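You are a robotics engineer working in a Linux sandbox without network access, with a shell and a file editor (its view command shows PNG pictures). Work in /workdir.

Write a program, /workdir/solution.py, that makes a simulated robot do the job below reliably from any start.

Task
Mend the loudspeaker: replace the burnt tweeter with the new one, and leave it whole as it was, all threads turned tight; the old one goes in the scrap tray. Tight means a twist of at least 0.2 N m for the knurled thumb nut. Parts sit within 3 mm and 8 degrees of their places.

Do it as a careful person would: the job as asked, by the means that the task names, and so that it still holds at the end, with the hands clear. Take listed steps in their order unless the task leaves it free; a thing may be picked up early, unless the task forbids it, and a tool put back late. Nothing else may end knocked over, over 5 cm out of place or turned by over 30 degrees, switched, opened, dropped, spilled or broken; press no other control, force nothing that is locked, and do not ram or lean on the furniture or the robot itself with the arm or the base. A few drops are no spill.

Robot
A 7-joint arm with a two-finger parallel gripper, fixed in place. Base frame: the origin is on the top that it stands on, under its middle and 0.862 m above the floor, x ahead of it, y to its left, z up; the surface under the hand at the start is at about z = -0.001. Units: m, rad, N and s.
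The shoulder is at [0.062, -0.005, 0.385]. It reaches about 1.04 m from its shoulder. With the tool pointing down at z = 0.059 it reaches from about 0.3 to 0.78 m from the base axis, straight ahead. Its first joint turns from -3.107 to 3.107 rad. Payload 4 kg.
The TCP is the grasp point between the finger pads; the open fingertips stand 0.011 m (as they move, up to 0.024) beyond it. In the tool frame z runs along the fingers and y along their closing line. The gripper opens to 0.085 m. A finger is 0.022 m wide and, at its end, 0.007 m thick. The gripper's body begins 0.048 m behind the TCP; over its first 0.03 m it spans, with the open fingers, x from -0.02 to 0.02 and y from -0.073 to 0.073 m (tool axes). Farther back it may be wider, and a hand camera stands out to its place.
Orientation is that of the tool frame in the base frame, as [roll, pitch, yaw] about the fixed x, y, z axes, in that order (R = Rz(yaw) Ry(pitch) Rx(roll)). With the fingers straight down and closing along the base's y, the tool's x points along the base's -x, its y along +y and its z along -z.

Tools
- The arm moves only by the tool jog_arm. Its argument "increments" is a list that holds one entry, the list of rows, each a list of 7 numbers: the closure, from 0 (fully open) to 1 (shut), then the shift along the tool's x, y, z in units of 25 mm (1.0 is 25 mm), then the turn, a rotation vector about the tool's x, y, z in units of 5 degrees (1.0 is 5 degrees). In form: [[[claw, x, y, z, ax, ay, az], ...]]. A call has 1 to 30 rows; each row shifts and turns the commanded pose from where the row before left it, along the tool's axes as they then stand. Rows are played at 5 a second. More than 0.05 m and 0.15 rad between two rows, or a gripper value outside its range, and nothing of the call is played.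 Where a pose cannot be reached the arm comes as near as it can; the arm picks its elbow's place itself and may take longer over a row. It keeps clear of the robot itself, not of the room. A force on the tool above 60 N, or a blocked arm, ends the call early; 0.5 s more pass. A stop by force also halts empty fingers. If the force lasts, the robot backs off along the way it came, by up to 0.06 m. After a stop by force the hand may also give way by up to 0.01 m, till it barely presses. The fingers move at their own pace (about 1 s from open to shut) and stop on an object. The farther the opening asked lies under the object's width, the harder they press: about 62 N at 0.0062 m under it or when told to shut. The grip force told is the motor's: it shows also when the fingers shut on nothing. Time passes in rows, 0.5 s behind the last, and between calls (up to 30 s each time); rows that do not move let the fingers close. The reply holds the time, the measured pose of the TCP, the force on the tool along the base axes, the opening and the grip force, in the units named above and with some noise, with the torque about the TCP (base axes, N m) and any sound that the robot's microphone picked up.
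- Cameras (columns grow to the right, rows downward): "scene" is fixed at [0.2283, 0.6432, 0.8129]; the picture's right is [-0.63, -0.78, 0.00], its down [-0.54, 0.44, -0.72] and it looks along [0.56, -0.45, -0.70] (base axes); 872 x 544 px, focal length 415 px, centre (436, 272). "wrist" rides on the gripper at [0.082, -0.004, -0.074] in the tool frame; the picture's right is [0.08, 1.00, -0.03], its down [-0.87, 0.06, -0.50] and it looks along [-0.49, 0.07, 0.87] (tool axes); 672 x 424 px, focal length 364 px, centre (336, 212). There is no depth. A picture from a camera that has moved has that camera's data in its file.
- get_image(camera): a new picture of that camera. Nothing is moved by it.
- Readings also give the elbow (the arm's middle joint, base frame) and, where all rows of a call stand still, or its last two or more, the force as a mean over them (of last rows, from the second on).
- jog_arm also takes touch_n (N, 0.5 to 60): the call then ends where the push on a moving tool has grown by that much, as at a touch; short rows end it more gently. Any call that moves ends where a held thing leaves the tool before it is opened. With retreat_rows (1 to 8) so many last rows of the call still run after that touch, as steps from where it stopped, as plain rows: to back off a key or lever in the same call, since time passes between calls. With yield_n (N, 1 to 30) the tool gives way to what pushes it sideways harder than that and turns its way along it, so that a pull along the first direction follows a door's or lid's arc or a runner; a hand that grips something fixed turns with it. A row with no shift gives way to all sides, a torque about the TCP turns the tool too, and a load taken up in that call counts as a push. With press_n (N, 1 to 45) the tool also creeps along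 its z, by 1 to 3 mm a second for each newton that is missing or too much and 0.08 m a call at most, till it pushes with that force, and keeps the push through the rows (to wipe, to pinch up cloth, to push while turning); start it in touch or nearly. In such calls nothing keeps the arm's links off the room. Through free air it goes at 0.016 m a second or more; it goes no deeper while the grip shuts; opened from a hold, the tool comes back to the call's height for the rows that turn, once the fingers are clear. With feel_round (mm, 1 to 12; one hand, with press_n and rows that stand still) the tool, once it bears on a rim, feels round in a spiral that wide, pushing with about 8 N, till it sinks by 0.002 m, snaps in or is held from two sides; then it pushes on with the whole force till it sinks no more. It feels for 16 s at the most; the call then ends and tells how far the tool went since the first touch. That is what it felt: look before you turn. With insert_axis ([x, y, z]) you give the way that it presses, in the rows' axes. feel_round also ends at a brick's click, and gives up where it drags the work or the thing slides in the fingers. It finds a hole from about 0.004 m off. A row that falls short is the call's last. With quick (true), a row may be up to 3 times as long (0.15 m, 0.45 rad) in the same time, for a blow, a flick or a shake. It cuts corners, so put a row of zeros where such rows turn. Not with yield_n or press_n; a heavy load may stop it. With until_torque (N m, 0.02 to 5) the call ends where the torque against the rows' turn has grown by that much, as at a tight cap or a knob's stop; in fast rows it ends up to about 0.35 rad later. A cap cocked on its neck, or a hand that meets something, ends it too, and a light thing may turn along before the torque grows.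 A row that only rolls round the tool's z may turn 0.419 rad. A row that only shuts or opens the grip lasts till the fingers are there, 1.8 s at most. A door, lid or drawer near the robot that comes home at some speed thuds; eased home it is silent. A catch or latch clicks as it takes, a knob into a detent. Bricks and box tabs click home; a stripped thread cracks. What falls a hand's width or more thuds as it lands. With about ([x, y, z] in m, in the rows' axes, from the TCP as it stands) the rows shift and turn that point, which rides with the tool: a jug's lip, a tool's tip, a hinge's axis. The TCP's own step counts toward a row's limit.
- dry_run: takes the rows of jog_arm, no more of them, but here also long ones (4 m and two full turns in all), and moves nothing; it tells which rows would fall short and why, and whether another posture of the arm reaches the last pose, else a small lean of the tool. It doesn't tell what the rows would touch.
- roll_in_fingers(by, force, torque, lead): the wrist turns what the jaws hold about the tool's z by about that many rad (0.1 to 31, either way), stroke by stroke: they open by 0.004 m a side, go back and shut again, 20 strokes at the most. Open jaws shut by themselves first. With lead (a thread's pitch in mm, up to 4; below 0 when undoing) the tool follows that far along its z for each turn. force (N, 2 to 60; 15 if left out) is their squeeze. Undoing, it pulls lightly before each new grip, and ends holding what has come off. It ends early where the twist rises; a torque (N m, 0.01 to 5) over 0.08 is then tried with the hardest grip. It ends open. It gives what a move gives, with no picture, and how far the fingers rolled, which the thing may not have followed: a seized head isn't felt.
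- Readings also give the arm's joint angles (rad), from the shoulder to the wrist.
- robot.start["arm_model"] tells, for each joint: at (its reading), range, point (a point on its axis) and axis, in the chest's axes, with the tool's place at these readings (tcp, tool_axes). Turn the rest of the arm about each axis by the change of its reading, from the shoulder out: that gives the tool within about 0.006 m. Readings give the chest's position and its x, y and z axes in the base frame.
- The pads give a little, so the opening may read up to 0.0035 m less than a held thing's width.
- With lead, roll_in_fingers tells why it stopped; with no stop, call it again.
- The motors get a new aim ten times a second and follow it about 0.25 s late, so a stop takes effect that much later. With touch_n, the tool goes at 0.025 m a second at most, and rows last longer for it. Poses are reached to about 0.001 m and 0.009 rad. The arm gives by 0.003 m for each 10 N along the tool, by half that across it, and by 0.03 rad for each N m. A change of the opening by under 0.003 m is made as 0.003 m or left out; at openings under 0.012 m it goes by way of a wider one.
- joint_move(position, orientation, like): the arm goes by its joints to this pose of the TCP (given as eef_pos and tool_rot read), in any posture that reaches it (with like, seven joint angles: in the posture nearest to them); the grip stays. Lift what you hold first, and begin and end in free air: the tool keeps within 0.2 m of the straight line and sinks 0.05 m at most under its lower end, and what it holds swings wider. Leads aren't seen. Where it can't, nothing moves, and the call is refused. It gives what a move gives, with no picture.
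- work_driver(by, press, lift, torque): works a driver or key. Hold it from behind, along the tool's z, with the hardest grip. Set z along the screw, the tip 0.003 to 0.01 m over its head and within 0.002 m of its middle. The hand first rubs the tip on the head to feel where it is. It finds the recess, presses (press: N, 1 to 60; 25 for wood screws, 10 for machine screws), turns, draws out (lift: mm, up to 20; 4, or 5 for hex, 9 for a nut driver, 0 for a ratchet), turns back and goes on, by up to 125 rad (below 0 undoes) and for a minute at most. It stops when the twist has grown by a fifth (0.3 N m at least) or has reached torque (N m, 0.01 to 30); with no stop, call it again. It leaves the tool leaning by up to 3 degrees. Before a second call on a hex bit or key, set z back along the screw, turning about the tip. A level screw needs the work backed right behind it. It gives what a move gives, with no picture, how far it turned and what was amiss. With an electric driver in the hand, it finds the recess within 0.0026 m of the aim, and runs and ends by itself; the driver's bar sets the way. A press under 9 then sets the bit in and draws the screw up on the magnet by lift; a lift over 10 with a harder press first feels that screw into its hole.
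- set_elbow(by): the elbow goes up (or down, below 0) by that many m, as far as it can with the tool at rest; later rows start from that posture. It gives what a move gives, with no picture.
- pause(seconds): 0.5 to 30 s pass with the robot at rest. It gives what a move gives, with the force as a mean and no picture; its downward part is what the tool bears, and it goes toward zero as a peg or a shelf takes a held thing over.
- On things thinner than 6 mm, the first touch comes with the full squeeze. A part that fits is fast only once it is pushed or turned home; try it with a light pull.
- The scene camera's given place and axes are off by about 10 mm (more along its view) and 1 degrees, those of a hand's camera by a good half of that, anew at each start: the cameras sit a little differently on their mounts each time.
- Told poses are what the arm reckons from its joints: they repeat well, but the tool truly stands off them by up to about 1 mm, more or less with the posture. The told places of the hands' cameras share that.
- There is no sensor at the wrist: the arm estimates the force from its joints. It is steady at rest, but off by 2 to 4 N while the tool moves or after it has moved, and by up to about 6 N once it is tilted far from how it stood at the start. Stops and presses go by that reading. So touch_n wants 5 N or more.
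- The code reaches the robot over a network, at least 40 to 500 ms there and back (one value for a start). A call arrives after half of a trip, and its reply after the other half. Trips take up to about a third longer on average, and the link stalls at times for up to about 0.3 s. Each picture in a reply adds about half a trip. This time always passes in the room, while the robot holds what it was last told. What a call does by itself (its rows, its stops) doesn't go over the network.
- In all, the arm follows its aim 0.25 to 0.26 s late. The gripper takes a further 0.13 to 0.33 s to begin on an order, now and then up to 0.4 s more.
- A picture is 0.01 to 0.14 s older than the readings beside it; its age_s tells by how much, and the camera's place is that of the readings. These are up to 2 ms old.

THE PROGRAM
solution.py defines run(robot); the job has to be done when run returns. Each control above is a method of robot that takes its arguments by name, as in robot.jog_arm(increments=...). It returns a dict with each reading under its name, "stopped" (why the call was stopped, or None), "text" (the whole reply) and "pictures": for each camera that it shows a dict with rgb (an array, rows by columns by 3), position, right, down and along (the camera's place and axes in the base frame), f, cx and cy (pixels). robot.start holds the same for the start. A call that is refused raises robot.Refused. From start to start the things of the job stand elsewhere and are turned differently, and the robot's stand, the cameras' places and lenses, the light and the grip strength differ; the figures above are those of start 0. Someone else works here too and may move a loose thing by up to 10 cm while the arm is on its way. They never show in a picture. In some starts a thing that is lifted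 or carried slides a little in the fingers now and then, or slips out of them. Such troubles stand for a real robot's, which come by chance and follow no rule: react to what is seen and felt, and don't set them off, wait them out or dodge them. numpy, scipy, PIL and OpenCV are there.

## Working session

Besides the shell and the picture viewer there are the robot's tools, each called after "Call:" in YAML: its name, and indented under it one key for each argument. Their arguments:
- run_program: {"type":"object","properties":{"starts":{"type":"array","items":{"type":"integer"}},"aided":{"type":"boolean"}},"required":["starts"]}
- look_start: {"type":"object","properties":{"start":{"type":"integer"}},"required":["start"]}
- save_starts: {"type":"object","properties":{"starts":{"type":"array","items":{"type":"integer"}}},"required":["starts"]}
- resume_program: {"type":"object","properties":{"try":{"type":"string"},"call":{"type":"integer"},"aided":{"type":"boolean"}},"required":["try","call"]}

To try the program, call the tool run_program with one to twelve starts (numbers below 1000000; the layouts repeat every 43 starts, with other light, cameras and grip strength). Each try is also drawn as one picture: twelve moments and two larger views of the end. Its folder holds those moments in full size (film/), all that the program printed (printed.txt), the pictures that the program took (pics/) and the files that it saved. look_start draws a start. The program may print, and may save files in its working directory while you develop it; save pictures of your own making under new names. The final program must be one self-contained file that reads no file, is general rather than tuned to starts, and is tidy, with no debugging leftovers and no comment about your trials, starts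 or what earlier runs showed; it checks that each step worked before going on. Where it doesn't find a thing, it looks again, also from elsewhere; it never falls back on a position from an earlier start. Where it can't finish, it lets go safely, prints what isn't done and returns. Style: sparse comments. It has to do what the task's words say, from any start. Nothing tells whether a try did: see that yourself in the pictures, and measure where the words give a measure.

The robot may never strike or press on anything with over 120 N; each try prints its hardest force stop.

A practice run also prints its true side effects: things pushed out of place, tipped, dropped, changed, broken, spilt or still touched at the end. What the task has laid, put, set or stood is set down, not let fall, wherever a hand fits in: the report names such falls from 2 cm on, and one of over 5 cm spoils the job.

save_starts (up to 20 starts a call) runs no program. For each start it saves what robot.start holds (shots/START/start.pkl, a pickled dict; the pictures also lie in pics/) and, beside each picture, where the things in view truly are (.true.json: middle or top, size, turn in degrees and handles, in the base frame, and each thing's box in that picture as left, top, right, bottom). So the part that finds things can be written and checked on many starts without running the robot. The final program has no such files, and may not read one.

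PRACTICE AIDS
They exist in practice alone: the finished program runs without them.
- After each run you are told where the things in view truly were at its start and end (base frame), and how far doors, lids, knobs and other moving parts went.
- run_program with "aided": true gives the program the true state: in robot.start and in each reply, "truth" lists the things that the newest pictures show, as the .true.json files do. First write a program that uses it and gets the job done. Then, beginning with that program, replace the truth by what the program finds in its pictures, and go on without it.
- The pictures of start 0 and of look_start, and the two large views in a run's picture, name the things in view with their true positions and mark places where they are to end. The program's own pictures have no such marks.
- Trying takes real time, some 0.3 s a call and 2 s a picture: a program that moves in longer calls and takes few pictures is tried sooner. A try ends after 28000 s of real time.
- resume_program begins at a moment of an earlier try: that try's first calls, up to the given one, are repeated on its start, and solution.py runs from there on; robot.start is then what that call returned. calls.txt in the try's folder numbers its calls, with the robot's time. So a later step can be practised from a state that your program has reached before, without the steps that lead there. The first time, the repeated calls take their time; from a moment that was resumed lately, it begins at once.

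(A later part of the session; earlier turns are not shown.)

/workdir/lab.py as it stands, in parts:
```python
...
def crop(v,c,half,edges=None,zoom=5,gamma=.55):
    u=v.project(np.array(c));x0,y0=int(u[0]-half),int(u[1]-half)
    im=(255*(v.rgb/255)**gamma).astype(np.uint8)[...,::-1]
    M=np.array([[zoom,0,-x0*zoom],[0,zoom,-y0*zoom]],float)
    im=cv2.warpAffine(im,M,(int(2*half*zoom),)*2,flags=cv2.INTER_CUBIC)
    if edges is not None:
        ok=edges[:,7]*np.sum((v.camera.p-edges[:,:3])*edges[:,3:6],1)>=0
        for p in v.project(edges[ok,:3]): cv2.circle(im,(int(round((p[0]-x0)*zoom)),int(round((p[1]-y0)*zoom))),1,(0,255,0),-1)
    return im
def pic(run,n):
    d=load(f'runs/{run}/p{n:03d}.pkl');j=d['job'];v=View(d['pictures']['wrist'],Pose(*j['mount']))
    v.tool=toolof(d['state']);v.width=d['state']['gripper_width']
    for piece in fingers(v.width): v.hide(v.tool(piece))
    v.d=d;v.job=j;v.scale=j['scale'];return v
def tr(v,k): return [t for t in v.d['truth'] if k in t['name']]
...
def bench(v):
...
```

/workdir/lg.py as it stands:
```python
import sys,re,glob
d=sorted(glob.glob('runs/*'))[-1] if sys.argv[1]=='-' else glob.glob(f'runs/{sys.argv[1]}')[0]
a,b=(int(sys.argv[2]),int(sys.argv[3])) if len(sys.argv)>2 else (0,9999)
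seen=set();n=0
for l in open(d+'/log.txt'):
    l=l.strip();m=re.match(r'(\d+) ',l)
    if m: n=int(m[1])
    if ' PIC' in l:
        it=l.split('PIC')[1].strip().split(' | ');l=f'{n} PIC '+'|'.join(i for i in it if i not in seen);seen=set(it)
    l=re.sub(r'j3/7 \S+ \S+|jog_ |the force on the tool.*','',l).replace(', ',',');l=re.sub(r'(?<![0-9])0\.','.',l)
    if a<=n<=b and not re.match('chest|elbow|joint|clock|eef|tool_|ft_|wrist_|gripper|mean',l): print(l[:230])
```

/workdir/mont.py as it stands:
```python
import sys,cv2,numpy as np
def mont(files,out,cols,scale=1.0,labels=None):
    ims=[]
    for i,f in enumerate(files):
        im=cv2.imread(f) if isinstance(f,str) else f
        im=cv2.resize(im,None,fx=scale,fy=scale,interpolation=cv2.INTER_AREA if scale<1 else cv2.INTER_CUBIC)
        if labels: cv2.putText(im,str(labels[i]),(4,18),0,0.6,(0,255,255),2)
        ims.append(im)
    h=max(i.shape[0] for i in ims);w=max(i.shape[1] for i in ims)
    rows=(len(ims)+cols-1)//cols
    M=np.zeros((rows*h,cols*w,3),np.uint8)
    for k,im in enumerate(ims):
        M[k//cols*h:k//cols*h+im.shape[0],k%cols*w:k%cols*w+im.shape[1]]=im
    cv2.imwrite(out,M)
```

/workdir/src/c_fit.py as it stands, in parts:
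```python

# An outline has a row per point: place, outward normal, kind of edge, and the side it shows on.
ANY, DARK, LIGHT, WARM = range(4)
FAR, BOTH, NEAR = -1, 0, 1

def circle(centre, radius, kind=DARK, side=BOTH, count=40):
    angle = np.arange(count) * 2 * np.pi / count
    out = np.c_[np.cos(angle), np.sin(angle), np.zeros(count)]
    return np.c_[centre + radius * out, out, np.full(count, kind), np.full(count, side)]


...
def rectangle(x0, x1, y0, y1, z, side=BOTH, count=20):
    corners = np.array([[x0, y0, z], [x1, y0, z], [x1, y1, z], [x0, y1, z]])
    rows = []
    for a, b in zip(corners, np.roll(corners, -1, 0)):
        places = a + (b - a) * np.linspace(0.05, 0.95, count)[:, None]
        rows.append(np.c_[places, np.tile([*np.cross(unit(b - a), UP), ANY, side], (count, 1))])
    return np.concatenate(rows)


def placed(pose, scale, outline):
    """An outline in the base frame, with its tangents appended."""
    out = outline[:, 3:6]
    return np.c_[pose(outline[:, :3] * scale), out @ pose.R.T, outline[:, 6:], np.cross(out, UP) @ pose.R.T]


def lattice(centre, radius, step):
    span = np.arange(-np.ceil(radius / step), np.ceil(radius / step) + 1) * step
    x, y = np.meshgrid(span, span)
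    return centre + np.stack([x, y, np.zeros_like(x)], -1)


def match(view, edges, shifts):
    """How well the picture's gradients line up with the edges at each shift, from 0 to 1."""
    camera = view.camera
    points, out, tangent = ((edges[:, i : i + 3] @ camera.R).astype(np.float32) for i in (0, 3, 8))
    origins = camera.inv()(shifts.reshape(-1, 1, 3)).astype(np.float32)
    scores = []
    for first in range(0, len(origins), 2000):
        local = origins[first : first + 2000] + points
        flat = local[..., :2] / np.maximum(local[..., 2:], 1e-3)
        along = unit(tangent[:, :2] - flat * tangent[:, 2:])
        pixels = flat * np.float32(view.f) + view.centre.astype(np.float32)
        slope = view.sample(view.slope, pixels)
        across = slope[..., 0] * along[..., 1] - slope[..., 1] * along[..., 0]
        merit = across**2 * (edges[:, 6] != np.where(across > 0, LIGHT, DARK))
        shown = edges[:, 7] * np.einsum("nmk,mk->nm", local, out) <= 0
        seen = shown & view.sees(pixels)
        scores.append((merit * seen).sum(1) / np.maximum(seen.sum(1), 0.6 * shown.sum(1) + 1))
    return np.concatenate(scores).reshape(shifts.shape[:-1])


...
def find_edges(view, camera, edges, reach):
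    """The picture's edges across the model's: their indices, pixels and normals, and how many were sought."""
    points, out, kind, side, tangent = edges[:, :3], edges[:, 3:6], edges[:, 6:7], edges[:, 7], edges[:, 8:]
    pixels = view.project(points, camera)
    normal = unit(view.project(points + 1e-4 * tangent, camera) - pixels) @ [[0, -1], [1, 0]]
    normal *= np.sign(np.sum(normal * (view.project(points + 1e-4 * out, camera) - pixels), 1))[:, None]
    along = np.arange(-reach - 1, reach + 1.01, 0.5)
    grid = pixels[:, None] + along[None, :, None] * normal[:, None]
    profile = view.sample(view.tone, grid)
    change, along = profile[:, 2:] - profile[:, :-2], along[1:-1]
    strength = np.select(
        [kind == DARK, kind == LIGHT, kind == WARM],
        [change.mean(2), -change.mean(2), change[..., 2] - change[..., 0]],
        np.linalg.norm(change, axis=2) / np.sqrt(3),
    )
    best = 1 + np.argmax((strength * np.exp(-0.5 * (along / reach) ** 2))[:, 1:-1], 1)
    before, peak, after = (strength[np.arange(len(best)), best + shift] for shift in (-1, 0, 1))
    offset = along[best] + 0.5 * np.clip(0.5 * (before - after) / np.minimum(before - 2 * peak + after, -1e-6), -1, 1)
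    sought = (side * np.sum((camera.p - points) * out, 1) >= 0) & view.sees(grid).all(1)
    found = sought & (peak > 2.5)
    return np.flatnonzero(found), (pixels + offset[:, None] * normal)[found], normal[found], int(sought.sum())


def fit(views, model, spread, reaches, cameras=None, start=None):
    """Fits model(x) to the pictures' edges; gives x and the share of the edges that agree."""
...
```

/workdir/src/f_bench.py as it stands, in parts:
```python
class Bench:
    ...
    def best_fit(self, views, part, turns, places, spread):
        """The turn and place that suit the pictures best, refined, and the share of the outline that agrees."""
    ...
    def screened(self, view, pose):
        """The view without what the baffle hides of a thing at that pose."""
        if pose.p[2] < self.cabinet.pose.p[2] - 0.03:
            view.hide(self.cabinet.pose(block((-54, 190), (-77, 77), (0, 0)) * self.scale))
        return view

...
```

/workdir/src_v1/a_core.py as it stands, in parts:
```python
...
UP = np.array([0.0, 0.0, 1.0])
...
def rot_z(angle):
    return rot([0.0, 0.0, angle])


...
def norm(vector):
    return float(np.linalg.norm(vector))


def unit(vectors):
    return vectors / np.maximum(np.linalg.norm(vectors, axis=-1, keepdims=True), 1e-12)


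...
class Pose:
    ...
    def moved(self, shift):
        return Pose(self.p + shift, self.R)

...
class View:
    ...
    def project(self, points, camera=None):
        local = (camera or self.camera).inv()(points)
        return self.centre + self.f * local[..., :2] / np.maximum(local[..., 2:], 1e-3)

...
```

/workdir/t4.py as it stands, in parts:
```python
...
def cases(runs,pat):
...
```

```bash
cd /workdir; python3 sm.py 017; for s in 7 12 13; do grep -E '^(sight|exam|tilt)' runs/017_start$s/log.txt | head -3 | cut -c1-170;  grep -E '^dome' runs/017_start$s/log.txt | head -3; done
```

```text
== 5 1038s 550c F44 [end] put 0.3 0.4 -1.0 -1.0 1.4 -0.9 0.2 0.1 | pull 3 2 | tw 0:33/0.09 1:33/-0.04 0:37/0.26 1:37/0.20 0:40/0.32 1:39/0.45 0:42/0.39
    214:SLID; 550:brackq0.68
== 7 95s 72c F0 [finding the new tweeter] put | pull | tw
== 8 1261s 685c F96 [end] put -1.0 -0.3 -2.2 0.1 -2.3 1.9 -0.7 0.7 31.4 0.7 | pull 5 2 2 | tw 0:33/-0.00 1:34/-0.02 0:38/-0.02 1:38/-0.06 0:43/0.42 1:41/0.59 0:43/0.59
    162:brackq0.57; 162:bracket is not where it was set down; 177:SLID; 200:burntq0.71; 219:brackq0.59; 238:SLIP; 238:TROUBLE a move was cut short (stopped in row; 243:brackq0.12; 456:feelX; 458:thumb nut did not go down into place; 465:feel; 685:brackq0.69
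== 9 1399s 818c F58 [tightening the thumb nuts] put -1.0 -1.2 0.0 -0.4 -0.1 0.4 1.2 1.3 | pull 17 17 1 20 20 5 2 | tw 0:33/0.03 1:34/-0.03 0:38/-0.01 1:39/-0.04 0:42/-0.04 1:43/-0.04 0:47/0.03 1:49/0.23 0:52/0.36 1:55/0.25 0:58/0.26 1:56/0.14 0:63/0.14 1:62/0.28 0:68/0.15 1:67/0.30
    214:burntq0.72
== 10 836s 509c F68 [end] put 0.2 -0.4 0.0 0.5 0.0 -0.4 -0.4 0.0 | pull 2 1 | tw 0:32/-0.00 1:33/0.04 0:36/0.07 1:37/0.55 0:37/0.62 1:38/0.61
    169:burntq0.63; 169:burnt tweeter is not where it was set down; 175:burntq0.53; 187:burntq0.63; 199:burntq0.63; 209:burnt tweeter does not stay in place; 215:burntq0.66; 234:brackq0.14; 503:brackq0.68; 505:brackq0.56; 507:brackq0.62
== 11 968s 557c F62 [end] put 0.7 0.7 -0.5 0.7 0.0 -1.0 1.3 1.7 | pull 18 18 1 17 20 2 | tw 0:34/-0.09 1:35/0.10 0:39/-0.06 1:40/0.12 0:44/0.04 1:45/-0.03 0:48/0.61 1:46/0.56 0:48/0.65
    94:SLID; 168:SLID; 209:burntq0.69; 235:SLID; 303:feel; 551:brackq0.57; 553:brackq0.53; 555:brackq0.66
== 12 116s 72c F0 [finding the new tweeter] put | pull | tw
== 13 126s 108c F0 [finding the new tweeter] put | pull | tw
== 23 1619s 1033c F40 [tightening the thumb nuts] put -1.1 -0.4 -1.8 -0.7 -2.2 -0.7 0.7 0.8 | pull 2 15 2 | tw 0:33/0.03 1:33/-0.07 0:38/-0.03 1:37/-0.03 0:41/0.10 1:42/0.29 0:47/0.28 1:47/0.36 0:52/0.24 1:53/0.28 0:55/0.15 1:55/0.23 0:60/0.23 1:60/0.22 0:65/0.23 1:62/0.46
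    31:reach; 31:TROUBLE a move was cut short (out of reach); 48:reach; 48:TROUBLE a move was cut short (out of reach); 99:reach; 99:TROUBLE a move was cut short (out of reach); 140:reach; 140:TROUBLE a move was cut short (out of reach); 157:reach; 157:TROUBLE a move was cut short (out of reach); 160:RESYNC [0.0014,-0.0004,-0.0034]; 175:reach; 175:TROUBLE a move was cut short (out of reach); 192:reach; 192:TROUBLE a move was cut short (out of reach); 354:brackq0.66; 374:new tq0.66; 381:SLID; 388:new tq0.69; 390:brackq0.69; 397:SLID
== 28 382s 185c F99 [taking the bracket off] put -0.5 -0.2 | pull -1 1 | tw
    141:TROUBLE there is no room to lay the bracket ; 147:TROUBLE there is no room to lay the bracket ; 153:TROUBLE there is no room to lay the bracket ; 159:TROUBLE there is no room to lay the bracket ; 165:TROUBLE there is no room to lay the bracket ; 171:TROUBLE there is no room to lay the bracket ; 177:TROUBLE there is no room to lay the bracket 
sightings new tweeter 0.89 [0.4,-0.024,0.013]
examine new tweeter [-0.37,-0.125,0.895] q 0.64 ERR 0.3 0.1 0.3
tilted new tweeter 1.9608 q 0.65 ERR 0.5 -0.2 0.1
dome [128.,88.2,56.9] [31.9,20.5,10.7] [27.1,17.,9.3]
dome [133.,75.3,36.7] [49.8,69.6,26.] [109.9,72.1,40.6]
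dome [69.9,30.7,9.9] [97.7,60.7,40.] [43.7,19.1,5.1]
sightings new tweeter 0.92 [0.34,-0.098,0.016]
examine new tweeter [-0.099,0.982,0.896] q 0.64 ERR 0.0 0.0 0.5
tilted new tweeter 2.1525 q 0.67 ERR 0.1 -0.2 0.1
dome [119.1,91.5,64.6] [25.3,18.7,11.9] [18.2,12.6,7.1]
dome [74.6,36.8,21.1] [81.9,53.9,43.5] [41.4,27.4,13.8]
dome [122.1,77.8,42.8] [53.2,68.2,26.5] [111.3,81.6,52.4]
sightings new tweeter 0.85 [0.439,0.046,0.017]
examine new tweeter [0.8,-0.8,1.5] q 0.61 ERR 1.0 0.8 1.5
tilted new tweeter 1.5934 q 0.62 ERR 1.0 0.5 1.6
dome [179.5,141.3,98.] [43.9,31.9,19.4] [31.6,22.4,12.4]
dome [84.7,39.8,15.9] [87.8,64.,37.] [53.2,26.7,8.5]
dome [29.7,15.6,5.] [76.1,47.5,20.8] [41.2,26.1,16.2]
```

```bash
cd /workdir && for s in 9 23; do awk '/STEP tightening/{f=1} f' runs/017_start$s/log.txt | grep -E 'PIC|^twist' | tail -22 | sed -E 's/PIC books (\[[^]]*\] -?[0-9]+).*(knurl.*knurl[^|]*).*/\1 \2/; s/knurl \[[^]]*\]//g; s/0\././g' | cut -c1-200; done
```

```text
458 [.591, -.002, .069] -176  115 0 |  142 0 
twist 1 43.2432 [-.015,-.085,-.075,.065,.025,-.065] [.1,.09,.03,.04] -.04
481 [.591, -.002, .069] -176  115 0 |  -126 0 
twist 0 46.9289 [.1,.07,-.,-.04,-.,.05] [.1,.13,.02,-.07] .025
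504 [.591, -.003, .069] -176  -141 0 |  -125 0 
twist 1 48.9075 [.275,.355,.305,.275,.145,.095,.135,.185,.215,.195,.355,.325,.315,.265,.265,.225,.205,.235,.305,.115] [.08,.1,-.01,-.03] .23
541 [.591, -.003, .069] -176  -141 0 |  9 0 
twist 0 52.401 [.375,.345,.125,.145,.175,.345,.305,.185,.245,.425,.435,.135,.175,.225,.355,.315,.385,.345,.455,.375] [.,.04,.02,.03] .365
578 [.591, -.004, .069] -176  -150 0 |  9 0 
twist 1 54.5773 [.255,.325,.295,.285,.295,.485,.225,-.045,.205,.275,.365,.395,.365,.405,.405,.325,.155,.235,.265,.225] [.03,-.02,-.09,.04] .25
615 [.591, -.004, .069] -176  -150 0 |  3 0 
twist 0 57.8705 [.235,.275,.315,.195,.075,.095,.175,.195,.285,.255,.205,.225,.215,.135,.135,.235,.335,.245,.265,.315] [.07,-.04,.08,.11] .255
652 [.591, -.004, .069] -176  -156 0 |  3 0 
twist 1 55.8773 [.2,.27,.34,.21,.3,.24,.24,.14,.1,.14,.15] [.06,.08,.06,.06] .145
680 [.591, -.004, .069] -176  -156 0 |  0 0 
twist 0 62.6377 [.22,.21,.15,.37,.36,.16,.07,.14,.15,.11] [.14,.1,.03,.08] .145
707 [.591, -.004, .069] -176  -160 0 |  0 0 
twist 1 61.5428 [.085,.185,.345,.265,.305,.395,.375,.275,.315,.195,.245,.155,.205,.275,.275,.295,.415,.365,.275,.215] [.03,.1,.,-.04] .285
744 [.591, -.004, .069] -176  -160 0 |  -5 0 
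twist 0 68.102 [.29,.24,.23,.4,.35,.31,.16,.09,.19,.19,.24,.26,.27,.29,.32,.24,.13,.17,.11,.12] [-.02,.12,.09,.03] .15
781 [.591, -.005, .069] -176  -166 0 |  -5 0 
twist 1 67.2028 [.22,.13,.17,.39,.41,.43,.27,.43,.44,.43,.24,.2,.25,.28,.3,.22,.31,.35,.39,.27] [-.02,.,-.09,.] .305
626 [.151, .523, .072] 66  -41 0 |  11 0 
twist 1 42.3092 [.28,.43,.38,.33,.41,.46,.34,.18,.23,.26,.14,.1,.28,.3,.32,.37,.26,.11,.2,.32] [-.13,-.04,-.12,-.12] .29
663 [.151, .523, .072] 66  -41 0 |  -90 0 
twist 0 46.6898 [.335,.335,.165,.105,.065,.295,.245,.235,.325,.375,.405,.115,.175,.195,.075,.245,.305,.325,.335,.155] [-.03,-.16,-.19,-.13] .275
700 [.151, .523, .072] 66  -45 0 |  -90 0 
twist 1 47.4751 [.155,.225,.245,.395,.405,.385,.515,.475,.415,.345,.375,.445,.425,.405,.335,.435,.495,.395,.185,.235] [-.11,-.11,-.12,-.17] .365
737 [.151, .522, .072] 65  -45 0 |  -96 0 
twist 0 52.0184 [.43,.47,.42,.3,.12,.24,.33,.32,.22,.18,.22,.3,.29,.24,.26,.29,.25,.16,.12,.24] [-.13,-.18,-.07,-.01] .245
774 [.151, .522, .072] 65  -49 0 |  -96 0 
twist 1 52.6375 [.33,.29,.36,.3,.14,.27,.24,.34,.31,.38,.19,.12,.29,.34,.32,.19,.32,.34,.23,.17] [-.16,-.16,-.03,-.08] .275
811 [.151, .522, .072] 65  -49 0 |  -101 0 
twist 0 54.5907 [.26,.42,.36,.32,.36,.45,.5,.33,.3,.12,.23,.16,.15,.2,.21,.2,.21,.11,-.02,.11] [.06,-.09,-.11,-.07] .155
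848 [.151, .522, .072] 65  -51 0 |  -101 0 
twist 1 55.0029 [.255,.165,.155,.305,.295,.275,.195,.275,.305,.295,.225,.275,.345,.325,.345,.295,.215,.135,.225,.225] [-.08,-.04,-.17,-.19] .225
885 [.151, .522, .072] 65  -51 0 |  -105 0 
twist 0 59.915 [.19,.28,.41,.32,.25,.27,.25,.32,.4,.33,.36,.38,.4,.37,.22,.24,.14,.37,.3,.19] [-.08,-.04,-.14,-.22] .23
922 [.151, .522, .072] 65  -54 0 |  -105 0 
twist 1 6.1601 [.26,.31,.16,.14,.21,.23,.22,.17,.09,.23,.43,.35,.24,.05,.05,.15,.24,.21,.29,.23] [-.04,-.03,-.11,-.08] .22
959 [.151, .522, .072] 65  -54 0 |  -109 0 
twist 0 65.2357 [.37,.37,.38,.38,.37,.27,.27,.23,.23,.27,.35,.24,.33,.43,.27,.23,.15,.18,.22,.33] [-.19,-.11,-.13,-.08] .225
996 [.151, .523, .072] 65  -58 0 |  -109 0 
twist 1 61.9965 [.29,.19,.3,.17,.35,.4,.3,.22,.19,.26,.19,.18,.34,.4,.47,.53,.44,.44,.42,.54] [-.2,-.2,-.14,-.16] .455
```

```bash
cd /workdir && grep -h -B1 SLID runs/017_start*/log.txt | grep inhand | cut -c1-150; python3 lg.py 017_start23 29 33 | cut -c1-330; grep -E '^(30|31|32|33) ' runs/017_start23/log.txt | grep -o -E "j3/7.*" | cut -c1-400; python3 lg.py 017_start8 236 244 | cut -c1-170; python3 lg.py 017_start8 452 466 | cut -c1-170
```

```text
inhand thumb nut [-0.7,-0.2,2.4] [0.2,1.5,-0.] 0.87 0.98 ERR -0.1 -0.6 -2.8
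inhand thumb nut [-0.3,-0.1,2.] [0.121,1.131,-0.006] 0.84 1.00 ERR 0.1 -0.2 -1.6
inhand bracket [-1.1,0.4,-6.] [0.032,0.368,0.117] 0.33 0.91 ERR -0.3 -0.3 5.9 yaw -0.3
inhand new tweeter [-0.1,-0.,-5.2] [-0.5,-4.6,0.] 0.53 0.75 ERR 1.2 -1.1 1.4
inhand bracket [-1.,-0.4,-3.] [-0.215,0.317,0.141] 0.71 1.00 ERR -0.5 -0.9 2.1 yaw -0.8
inhand bracket [-1.7,0.2,-2.1] [-0.001,0.764,-0.139] 0.85 0.98 ERR -0.7 -0.6 1.5 yaw -0.4
inhand bracket [0.3,-0.3,-3.6] [-0.38,0.504,-0.398] 0.56 0.98 ERR -1.3 1.0 3.7 yaw 0.3
29 40.6 8  [.0758,.2853,.2095] F [-.1,.1,-2.3] Tz -.11 w .0853 .0 
30 PIC 
sightings new tweeter .45 [-.105,.376,.019]
dome [101.4,84.2,60.2] [54.9,35.8,19.] [32.,24.8,15.4]
31 43.7 6  [-.0436,.2877,.2018] F [-.4,-1.6,-.4] Tz -.06 w .0853 .1   {'out of reach,approached as far as the arm can': "row 4 (row 4: the arm would meet the robot's body; short by .022 m and .07 rad)"}
TROUBLE a move was cut short (out of reach)
32 44.5 1  [-.0435,.2879,.2019] F [-.37,-1.52,-.47] Tz -.05 w .0853 .0 
33 45.4 1  [-.0435,.2879,.2019] F [-.37,-1.52,-.47] Tz -.05 w .0853 .0 
j3/7 -0.559 -0.459  {'out of reach, approached as far as the arm can': "row 4 (row 4: the arm would meet the robot's body; short by 0.022 m and 0.07 rad)"}
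j3/7 -0.559 -0.457  
j3/7 -0.559 -0.457  
236 478.6 7 touch=12 [.4224,-.0366,.0495] F [.3,-1.1,-2.2] Tz -.02 w .0548 89.3 
237 485.3 30  [.5273,.0205,.1878] F [-.8,1.3,-2.0] Tz -.01 w .0548 89.2 
238 487.8 9  [.5542,.0371,.1601] F [.6,1.0,1.5] Tz .05 w .044 1.0  stopped in row 9: the held thing left the tool; the commanded pose is
TROUBLE a move was cut short (stopped in row 9: the held thing left the tool; the commanded pose is now the measured one)
239 489.6 1  [.5543,.0371,.1598] F [.42,.79,1.46] Tz .05 w .054 .0 
240 490.9 3  [.554,.0372,.1874] F [-1.0,.4,.8] Tz -.06 w .054 .1 
grip bracket 3.5227 lean .0
241 498.3 30  [.4396,-.0283,.1883] F [-1.3,.2,.7] Tz .0 w .0851 .1 
242 500.8 9  [.4241,-.0382,.0671] F [.3,.8,1.0] Tz .09 w .0851 .0 
243 PIC tweet [.575,.034,.119] 180 28|knurl [.614,.088,.109] 49 0|knurl [.614,-.02,.109] 117 0
track bracket moved [8.4,-4.7,-.] -4.43 q .12 ERR -142.7 -76.2 -114.2 yaw 11.0 tilt 28
244 507.2 27  [.4811,.04,.2076] F [-1.1,.6,.1] Tz .05 w .0851 .0 
452 PIC knurl [.556,-.014,.156] 54 0
inhand thumb nut [-.212,.08,-.414] [-.,1.6,.] .96 .98 ERR -.3 2.0 -.5
track cabinet moved [-.655,-.651,-.] .59 q .96 ERR -.6 .9 1.7 yaw .3
453 871.1 1  [.5546,-.0131,.1564] F [-.2,.7,.8] Tz .07 w .0252 95.0 
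454 873.2 10 touch=5 [.5556,-.0122,.1498] F [.5,1.4,.6] Tz -.1 w .0252 94.5  stopped in row 7: 
455 874.6 7 touch=5 [.5556,-.0124,.15] F [-.2,.4,1.7] Tz -.04 w .0252 94.7  stopped in row 3: 
456 892.4 3 press=8 feel_=3 [.5552,-.0111,.1442] F [-1.33,-.03,8.0] Tz -.12 w .0252 95.0   {'the tool went since the first touch': [-.0001,.0005,-.0002]}
457 893.9 4  [.5532,-.0091,.1754] F [.0,-.8,-.3] Tz .0 w .0252 95.1 
458 895.0 2  [.5531,-.0092,.175] F [-.04,-.79,-.39] Tz .01 w .0252 95.2 
put thumb nut [-2.9,4.,31.4]
TROUBLE the thumb nut did not go down into place
459 896.0 2  [.5538,-.0093,.188] F [-.4,.1,-.6] Tz -.09 w .0252 95.2 
460 897.2 2  [.5559,-.0132,.1756] F [-1.0,-.2,.6] Tz .07 w .0252 94.4 
461 PIC books [.623,.035,.062] 180 0|knurl [.557,-.015,.155] 53 0|burnt [.816,-.023,.021] 173 0
inhand thumb nut [-.161,.061,-.25] [.1,2.3,-.] .95 .96 ERR -1.0 1.6 .0
track cabinet moved [-.395,.278,-.] -.12 q .91 ERR -1.0 .0 1.7 yaw .2
462 898.5 1  [.5559,-.0131,.1565] F [-1.5,.0,.1] Tz .05 w .0252 95.1 
463 900.4 10 touch=5 [.556,-.0119,.15] F [-.3,-.4,1.1] Tz .03 w .0252 94.7  stopped in row 6: 
464 901.7 7 touch=5 [.5559,-.0122,.15] F [-.1,-.5,1.4] Tz .03 w .0252 94.7  stopped in row 3: 
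465 905.8 3 press=8 feel_=3 [.5551,-.0114,.1443] F [-1.74,1.24,7.99] Tz .1 w .0252 94.6  stopped in row 3: it sank and bears again,or is held from two sides;  {'the tool 
put thumb nut [-.4,1.5,.7]
466 907.4 1  [.5551,-.0114,.1442] F [-.28,-.04,2.02] Tz .12 w .0396 .5 
```

View /workdir/runs/017_start28/bare.png

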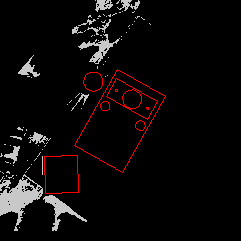

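```bash
cd /workdir && python3 lg.py 017_start11 160 173 | cut -c1-170; for s in 5 8 9 10 11 23 28; do echo $s $(grep -E '^track cab' runs/017_start$s/log.txt | head -1 | grep -o 'ERR.*') $(grep -E '^calib' runs/017_start$s/log.txt | cut -d' ' -f4-5) $(grep -E '^examine new' runs/017_start$s/log.txt | head -1 | grep -o 'q.*') $(grep -E '^board' runs/017_start$s/log.txt); done; python3 - <<'E'
from t4 import *
ims=[];L=[]
for r,n in [('017_start28',139),('017_start28',141)]:
    v=pic(r,n);ims.append((255*(v.rgb/255)**.7).astype(np.uint8)[...,::-1]);L.append(n)
mont(ims,'v1.png',2,.9,labels=L)
ims=[];L=[]
for r,n,k,i in [('017_start10',169,'burnt',6),('017_start8',162,'clamp',5),('017_start11',553,'clamp',5),('017_start13',22,'new t',7)]:
    v=pic(r,n);t=tr(v,k)[0];c=np.array(t['centre']);b=bench(v);p=b.things[i]
    half=v.f*(0.036 if i!=5 else .075)/norm(v.camera.p-c)
    g=Pose(c-UP*4*v.scale[2],rot_z(np.radians(t['yaw']+90)))
    po,q=b.best_fit([v],p,[g.R],lattice(g.p,.004,.001),[.003,.003,1e-5,1e-6,1e-6,.03])
    ims.append(crop(v,c,half,placed(po,v.scale,p.outline),151/half));L.append('%d %.2f'%(n,q))
mont(ims,'v2.png',4,labels=L)
mont(['v1.png','v2.png'],'v.png',1)
E
```

```text
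160 309.3 1  [.2292,-.407,.1579] F [.21,-.7,1.71] Tz -.06 w .0296 61.7 
161 313.6 13  [.2289,-.407,.1586] F [.5,-.4,-.1] Tz -.07 w .0296 62.2 
162 314.6 2  [.2288,-.4066,.1582] F [.3,-.58,.0] Tz -.04 w .0296 61.3 
163 315.6 2  [.2292,-.4066,.1616] F [.4,-.3,-.6] Tz -.1 w .0296 61.9 
164 316.6 2  [.2291,-.4065,.1613] F [.48,-.32,-.59] Tz -.07 w .0296 61.2 
pull .59 .0004
165 317.4 1  [.2289,-.4067,.1581] F [.5,.0,.4] Tz -.06 w .0296 61.7 
166 319.4 7 touch=12 [.2294,-.4066,.184] F [1.1,-1.3,.0] Tz -.1 w .0296 62.1 
167 324.2 21  [.272,-.4492,.1742] F [.4,-.2,1.1] Tz .04 w .0296 61.1 
168 PIC new t [.162,-.226,.021] 23 0|knurl [.349,-.351,.123] -78 0|knurl [.272,-.449,.156] -99 0
inhand thumb nut [-.3,-.1,2.] [.121,1.131,-.006] .84 1.00 ERR .1 -.2 -1.6
SLID
169 325.5 2  [.2716,-.4488,.1719] F [-.2,-1.0,-.6] Tz .01 w .0296 61.8 
170 PIC knurl [.272,-.449,.154] -99 1
inhand thumb nut [.271,.41,.132] [.262,.106,-.001] 1.00 1.00 ERR -.4 -.0 .2 tilt 1
track cabinet moved [-.889,-.015,-.] .33 q .98 ERR -.2 -.1 -.1 yaw -.1
171 326.6 1  [.271,-.4492,.1455] F [-.3,.2,.8] Tz .08 w .0296 61.7 
172 328.2 6 touch=5 [.2713,-.4489,.141] F [.2,-.1,1.5] Tz -.05 w .0296 62.2  stopped in row 5: 
put thumb nut [-.236,.19,.694]
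173 329.5 1  [.2713,-.4489,.141] F [.18,-.21,1.21] Tz -.05 w .0435 .1 
5 ERR -0.5 -0.6 1.0 yaw -0.2 [0.912,0.912,0.984] [0.0016,-0.0022,-0.0045] q 0.68 ERR -0.1 -1.1 1.2 board 0.005 [0.912,0.912,0.976] [104.3,79.8,53.8]
8 ERR -0.3 0.9 1.7 yaw -0.1 [0.979,0.979,0.897] [-0.0027,-0.0004,0.0013] q 0.73 ERR -0.3 0.3 3.0 board 0.0038 [0.979,0.979,0.901] [84.8,69.1,45.1]
9 ERR -0.0 0.1 0.9 yaw -0.1 [0.905,0.905,0.918] [-0.002,0.0038,0.0039] q 0.74 ERR 0.1 -0.0 1.3 board 0.0074 [0.905,0.905,0.939] [91.9,71.9,41.4]
10 ERR -0.3 -0.6 0.3 yaw 0.2 [1.012,1.012,1.011] [0.0001,-0.0045,-0.0048] q 0.77 ERR -0.4 -0.7 0.6 board 0.0075 [1.012,1.012,1.004] [65.9,57.9,42.9]
11 ERR -0.2 -0.4 -0.1 yaw -0.2 [1.145,1.145,1.029] [0.0005,-0.0011,-0.0067] q 0.74 ERR 0.1 -0.3 0.2 board 0.0028 [1.145,1.145,1.024] [78.,56.8,40.6]
23 ERR 0.1 -0.6 0.5 yaw -0.4 [1.039,1.039,0.998] [-0.0033,0.0006,-0.0084] q 0.60 ERR 0.9 -0.8 1.5 board 0.0078 [1.039,1.039,0.973] [103.7,84.9,55.4]
28 ERR -0.8 -0.2 -1.2 yaw 0.7 [1.098,1.098,1.042] [0.0058,-0.0027,-0.0078] q 0.85 ERR 1.1 -0.8 -1.4 board -0.0026 [1.098,1.098,1.075] [56.7,36.2,13.9]
```

View /workdir/v.png

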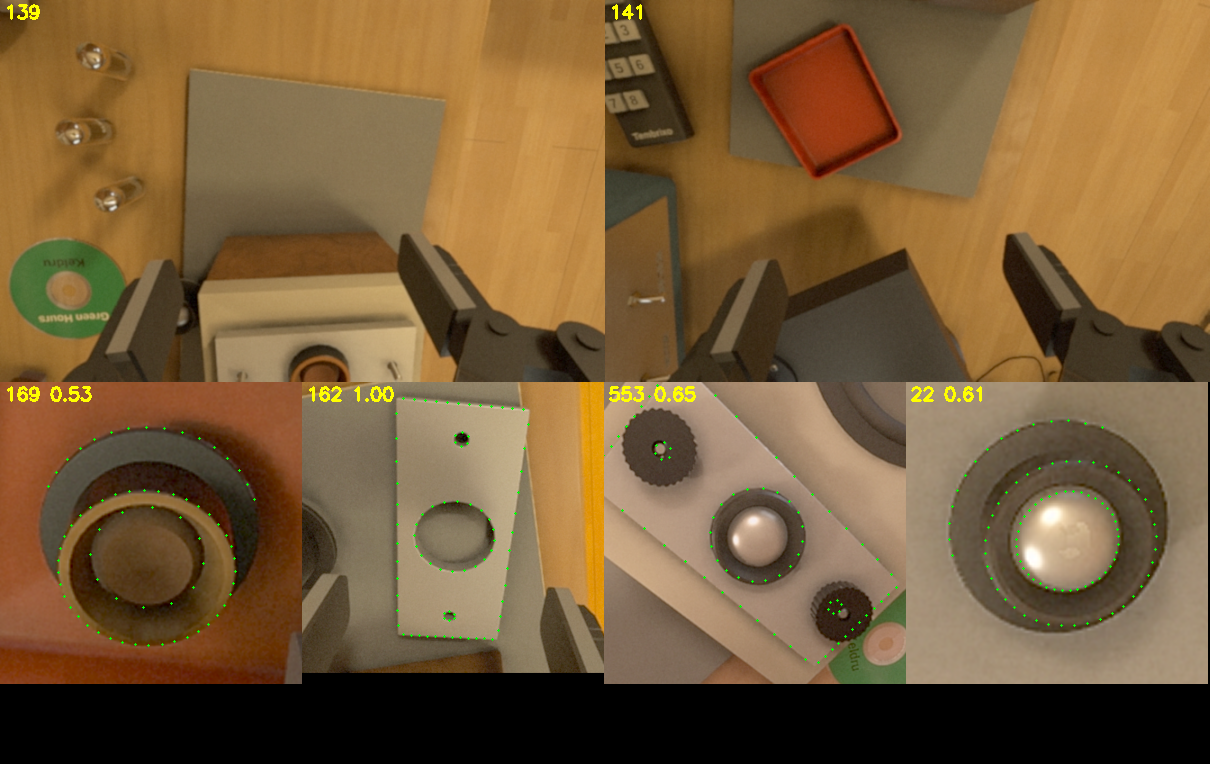

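```bash
cd /workdir && python3 lg.py 017_start11 226 240 | cut -c1-150; python3 lg.py 017_start23 372 398 | cut -c1-130 | grep -v -E '^[0-9]+ [0-9.]+ 1 '
```

```text
226 PIC new t [.263,-.362,.119] 70 0
track new tweeter moved [-.078,.115,-.] .0 q .82 ERR .3 -1.2 .5
STEP fitting the bracket
grip bracket .0253 lean .0
227 420.5 15  [.566,-.473,.0662] F [-.6,-1.3,.2] Tz -.16 w .0848 .2 
228 PIC 
track bracket moved [-.13,.221,-.001] .4 q .89 ERR -.3 -.2 .9 yaw .3
229 421.9 1  [.5659,-.473,.0661] F [-.52,-1.27,.24] Tz -.19 w .0781 .1 
230 422.9 1  [.5667,-.4727,.0454] F [-.5,.0,.5] Tz -.26 w .0781 .1 
231 426.1 13 touch=8 [.5659,-.4735,.0207] F [.2,-.1,1.1] Tz -.12 w .0781 .0 
232 428.0 1  [.5661,-.4731,.0207] F [-.13,-.3,1.29] Tz -.11 w .064 59.4 
233 430.0 7 touch=12 [.5662,-.4732,.0471] F [-.5,.7,-2.1] Tz -.1 w .064 59.9 
234 434.2 18  [.2626,-.3603,.1697] F [1.3,-2.1,-.5] Tz .02 w .064 60.0 
235 PIC tweet [.262,-.361,.15] 142 0
inhand bracket [-1.1,.4,-6.] [.032,.368,.117] .33 .91 ERR -.3 -.3 5.9 yaw -.3
SLID
236 435.4 2  [.2626,-.3619,.1752] F [.3,-1.0,-1.6] Tz .02 w .064 59.4 
237 PIC tweet [.262,-.362,.156] 142 0
inhand bracket [.043,-.483,-.153] [.364,.405,-.177] .90 .90 ERR .7 -.3 -.7 yaw -.1
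track cabinet moved [.398,-.57,.] .14 q 1.00 ERR .0 -.2 -.1 yaw -.2
238 436.4 1  [.2622,-.3619,.1696] F [-.1,-1.0,-.9] Tz .03 w .064 59.3 
239 440.4 17 touch=5 [.263,-.3621,.1424] F [.8,.1,1.9] Tz .01 w .064 60.0  stopped in row 17: 
put bracket [-.754,.48,-1.047]
240 441.6 1  [.2629,-.3621,.1424] F [.5,-.38,1.59] Tz -.01 w .0781 .0 
372 PIC 
tray .9522 11 [.038,.314,.008] [48.6,56.2] ERR -1.3 -.6 1.7 yaw .0
STEP fitting the new tweeter
grip new tweeter .4009 lean .4
373 658.3 18  [.2002,.7913,.0959] F [1.1,.2,-1.4] Tz .19 w .0592 .1 
374 PIC scrap [.039,.315,.01] 88
track new tweeter moved [-.138,.388,-.] .0 q .66 ERR .6 -1.0 1.4
377 663.7 13 touch=8 [.2,.7922,.0516] F [.5,.0,-.7] Tz .06 w .0532 .1 
379 667.6 7 touch=12 [.2006,.7922,.0779] F [.2,-1.0,-4.4] Tz .03 w .0392 37.8 
380 670.8 12  [.1807,.5782,.177] F [.3,-.4,-2.9] Tz .15 w .0392 38.0 
381 PIC new t [.181,.588,.149] -61 0|scrap [.039,.315,.01] 88 |scrap [.039,.315,.019] 88 0
inhand new tweeter [-.1,-.,-5.2] [-.5,-4.6,.] .53 .75 ERR 1.2 -1.1 1.4
SLID
382 672.1 2  [.1815,.5813,.1821] F [.1,-.5,-3.4] Tz .09 w .0392 38.5 
383 PIC new t [.181,.589,.153] -61 5
inhand new tweeter [-.021,.557,.963] [.147,1.236,-.005] .78 .79 ERR 1.2 -1.8 -3.3 tilt 5
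track cabinet moved [1.062,.19,-.] -.45 q .97 ERR .4 -.4 .5 yaw -.7
385 676.7 13 touch=5 [.1826,.5811,.1489] F [-.3,-1.5,-3.2] Tz .02 w .0392 37.9  stopped in row 13: 
put new tweeter [.5,-.8,-2.2]
387 679.8 5  [.183,.5815,.1941] F [-.5,-.1,-1.2] Tz -.01 w .0532 .0 
388 PIC new t [.182,.59,.119] -63 0
track new tweeter moved [-.119,1.247,.] .0 q .69 ERR 1.3 -1.6 -.2
STEP fitting the bracket
grip bracket .0456 lean .0
389 683.5 14  [.1816,.2893,.074] F [-1.1,-.4,-1.6] Tz -.13 w .0853 .1 
390 PIC 
track bracket moved [-.298,.739,-.001] .44 q .69 ERR .6 -.1 1.7 yaw -.8
393 688.8 12 touch=8 [.1809,.2896,.0289] F [.6,-.2,-.7] Tz -.16 w .0724 .0 
395 692.8 7 touch=12 [.181,.2905,.0551] F [-.2,-.3,-2.4] Tz -.26 w .058 37.1 
396 697.5 20  [.1833,.5879,.1726] F [.3,-1.0,-2.2] Tz .0 w .058 37.2 
397 PIC tweet [.183,.589,.153] 66 0
inhand bracket [-1.,-.4,-3.] [-.215,.317,.141] .71 1.00 ERR -.5 -.9 2.1 yaw -.8
SLID
398 698.8 2  [.1826,.5876,.1751] F [.4,-1.0,-2.9] Tz -.03 w .058 37.7 
```

```bash
cd /workdir && python3 - <<'E'
p='src/c_fit.py';s=open(p).read()
s=s.replace('''# An outline has a row per point: place, outward normal, kind of edge, and the side it shows on.''','''# An outline has a row per point: its place, its outward normal, the kind of edge,
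# and the range of cosines between that normal and the way to the camera in which it shows.''')
s=s.replace("FAR, BOTH, NEAR = -1, 0, 1","FAR, BOTH, NEAR = (-1, 0), (-1, 1), (0, 1)")
s=s.replace("return np.c_[centre + radius * out, out, np.full(count, kind), np.full(count, side)]","return np.c_[centre + radius * out, out, np.tile([kind, *side], (count, 1))]")
s=s.replace("ANY, side], (count, 1))","ANY, *side], (count, 1))")
s=s.replace("for i in (0, 3, 8))","for i in (0, 3, 9))")
s=s.replace('''        shown = edges[:, 7] * np.einsum("nmk,mk->nm", local, out) <= 0
''','''        shown = shows(edges, -np.einsum("nmk,mk->nm", unit(local), out))
''')
s=s.replace('''def match(''','''def shows(edges, cosine):
    return (edges[:, 7] <= cosine) & (cosine <= edges[:, 8])


def match(''')
s=s.replace("points, out, kind, side, tangent = edges[:, :3], edges[:, 3:6], edges[:, 6:7], edges[:, 7], edges[:, 8:]","points, out, kind, tangent = edges[:, :3], edges[:, 3:6], edges[:, 6:7], edges[:, 9:]")
s=s.replace("sought = (side * np.sum((camera.p - points) * out, 1) >= 0) &","sought = shows(edges, np.sum(unit(camera.p - points) * out, 1)) &")
open(p,'w').write(s)
p='lab.py';s=open(p).read()
s=s.replace("ok=edges[:,7]*np.sum((v.camera.p-edges[:,:3])*edges[:,3:6],1)>=0","ok=shows(edges,np.sum(unit(v.camera.p-edges[:,:3])*edges[:,3:6],1))")
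open(p,'w').write(s)
E
cat > t7.py <<'E'
from t4 import *
RUNS=[os.path.basename(d) for d in sorted(glob.glob('runs/017*'))]+['016_start0']
def views(name,key,per=9):
    V=[]
    for r in RUNS:
        C=cases([r],f'(track|inhand|examine) {name}');k=0
        for _,n in sorted(set(C)):
            v=pic(r,n);t=tr(v,key)
            if not t or t[0].get('tilt') or k>=per: continue
            c=np.array(t[0]['centre']);u=v.project(c)
            if norm(v.camera.p-c)>.28 or not(40<u[0]<630 and 40<u[1]<360): continue
            b=bench(v);p=Pose(c-UP*4*v.scale[2]);b.screened(v,p);k+=1
            V.append((v,p,v.scale,r,n))
    return V
if __name__=='__main__':
  M={'new':[(25.9,1,ANY,NEAR),(25.9,3.5,ANY,(-.3,0)),(18.9,21.3,ANY,(-1,-.4)),(18.9,21.3,ANY,(-.4,.3)),(18.9,21.3,ANY,(.3,1)),(12,14.5,LIGHT,(-.5,.45)),(9.8,17.5,LIGHT,(-1,-.5)),(17.3,22,LIGHT,(.58,1))],
   'burnt':[(25.9,1,ANY,NEAR),(25.9,3.5,ANY,(-.3,0)),(18.9,21.3,ANY,(-1,-.4)),(18.9,21.3,WARM,(-.3,0)),(18.9,20,WARM,(0,1)),(12.5,15,ANY,(-.5,.45)),(9.5,16,ANY,(-1,.5)),(17.3,22,DARK,(.1,1))]}
  for name,comp in M.items():
    V=views(name,name+' t');P0=np.array([c[:2] for c in comp],float).ravel();N=len(P0)
    def outl(P): return np.concatenate([circle([0,0,P[2*i+1]],P[2*i],c[2],c[3]) for i,c in enumerate(comp)])
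    P=P0.copy();X=np.zeros((len(V),3))
    for reach in (6,4,3,3,3):
        o=outl(P);F=[]
        for i,(v,p,sc,*_) in enumerate(V):
            X[i]=fit([v],lambda x:placed(p.moved(x),sc,o),[.002,.002,.0002],(reach,3),start=X[i])[0]
            F.append(find_edges(v,v.camera,placed(p.moved(X[i]),sc,o),4))
        def res(P,split=False):
            o=outl(P)
            R=[np.sum((v.project(placed(p.moved(x),sc,o)[i,:3])-px)*nr,1) for (v,p,sc,*_),x,(i,px,nr,_) in zip(V,X,F)]
            return R if split else np.r_[np.concatenate(R),(P-P0)/2]
        P=least_squares(res,P,loss='cauchy',f_scale=.7).x
    R=res(P,True);good=np.zeros((len(V),len(comp)));tot=good.copy()
    for j,((v,p,sc,*_),x,f,r) in enumerate(zip(V,X,F,R)):
        w=.6+.0005*v.f/norm(v.camera.p-p.p)
        for k in range(len(comp)):
            good[j,k]=np.sum((f[0]//40==k)&(abs(r)<w));tot[j,k]=find_edges(v,v.camera,placed(p.moved(x),sc,outl(P)[40*k:40*k+40]),4)[3]
    print(name,len(V),'xyz mean',(X.mean(0)*1000).round(2),'sd',(X.std(0)*1000).round(2))
    for k,c in enumerate(comp): print(c,P[2*k:2*k+2].round(2),'n %d share %.2f'%(tot[:,k].sum(),good[:,k].sum()/max(tot[:,k].sum(),1)))
E
python3 t7.py
```

```text
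new 48 xyz mean [ 0.21 -0.2   0.  ] sd [0.56 0.65 0.07]
(25.9, 1, 0, (0, 1)) [25.87  0.84] n 556 share 0.94
(25.9, 3.5, 0, (-0.3, 0)) [25.78  3.15] n 841 share 0.99
(18.9, 21.3, 0, (-1, -0.4)) [18.19 21.8 ] n 293 share 0.89
(18.9, 21.3, 0, (-0.4, 0.3)) [18.15 22.22] n 1266 share 0.56
(18.9, 21.3, 0, (0.3, 1)) [18.97 20.94] n 226 share 0.79
(12, 14.5, 2, (-0.5, 0.45)) [11.91 16.56] n 1565 share 0.83
(9.8, 17.5, 2, (-1, -0.5)) [11.19 17.44] n 198 share 1.00
(17.3, 22, 2, (0.58, 1)) [16.37 21.58] n 41 share 0.78
burnt 28 xyz mean [-0.39 -0.15  0.01] sd [0.61 0.69 0.07]
(25.9, 1, 0, (0, 1)) [25.96 -0.02] n 383 share 0.96
(25.9, 3.5, 0, (-0.3, 0)) [25.96  2.23] n 314 share 0.98
(18.9, 21.3, 0, (-1, -0.4)) [18.52 21.4 ] n 220 share 0.79
(18.9, 21.3, 3, (-0.3, 0)) [19.37 19.82] n 273 share 0.92
(18.9, 20, 3, (0, 1)) [19.36 21.87] n 408 share 0.88
(12.5, 15, 0, (-0.5, 0.45)) [12.59 12.95] n 1012 share 0.75
(9.5, 16, 0, (-1, 0.5)) [ 9.95 17.85] n 1101 share 0.84
(17.3, 22, 1, (0.1, 1)) [16.45 21.8 ] n 330 share 0.85
```

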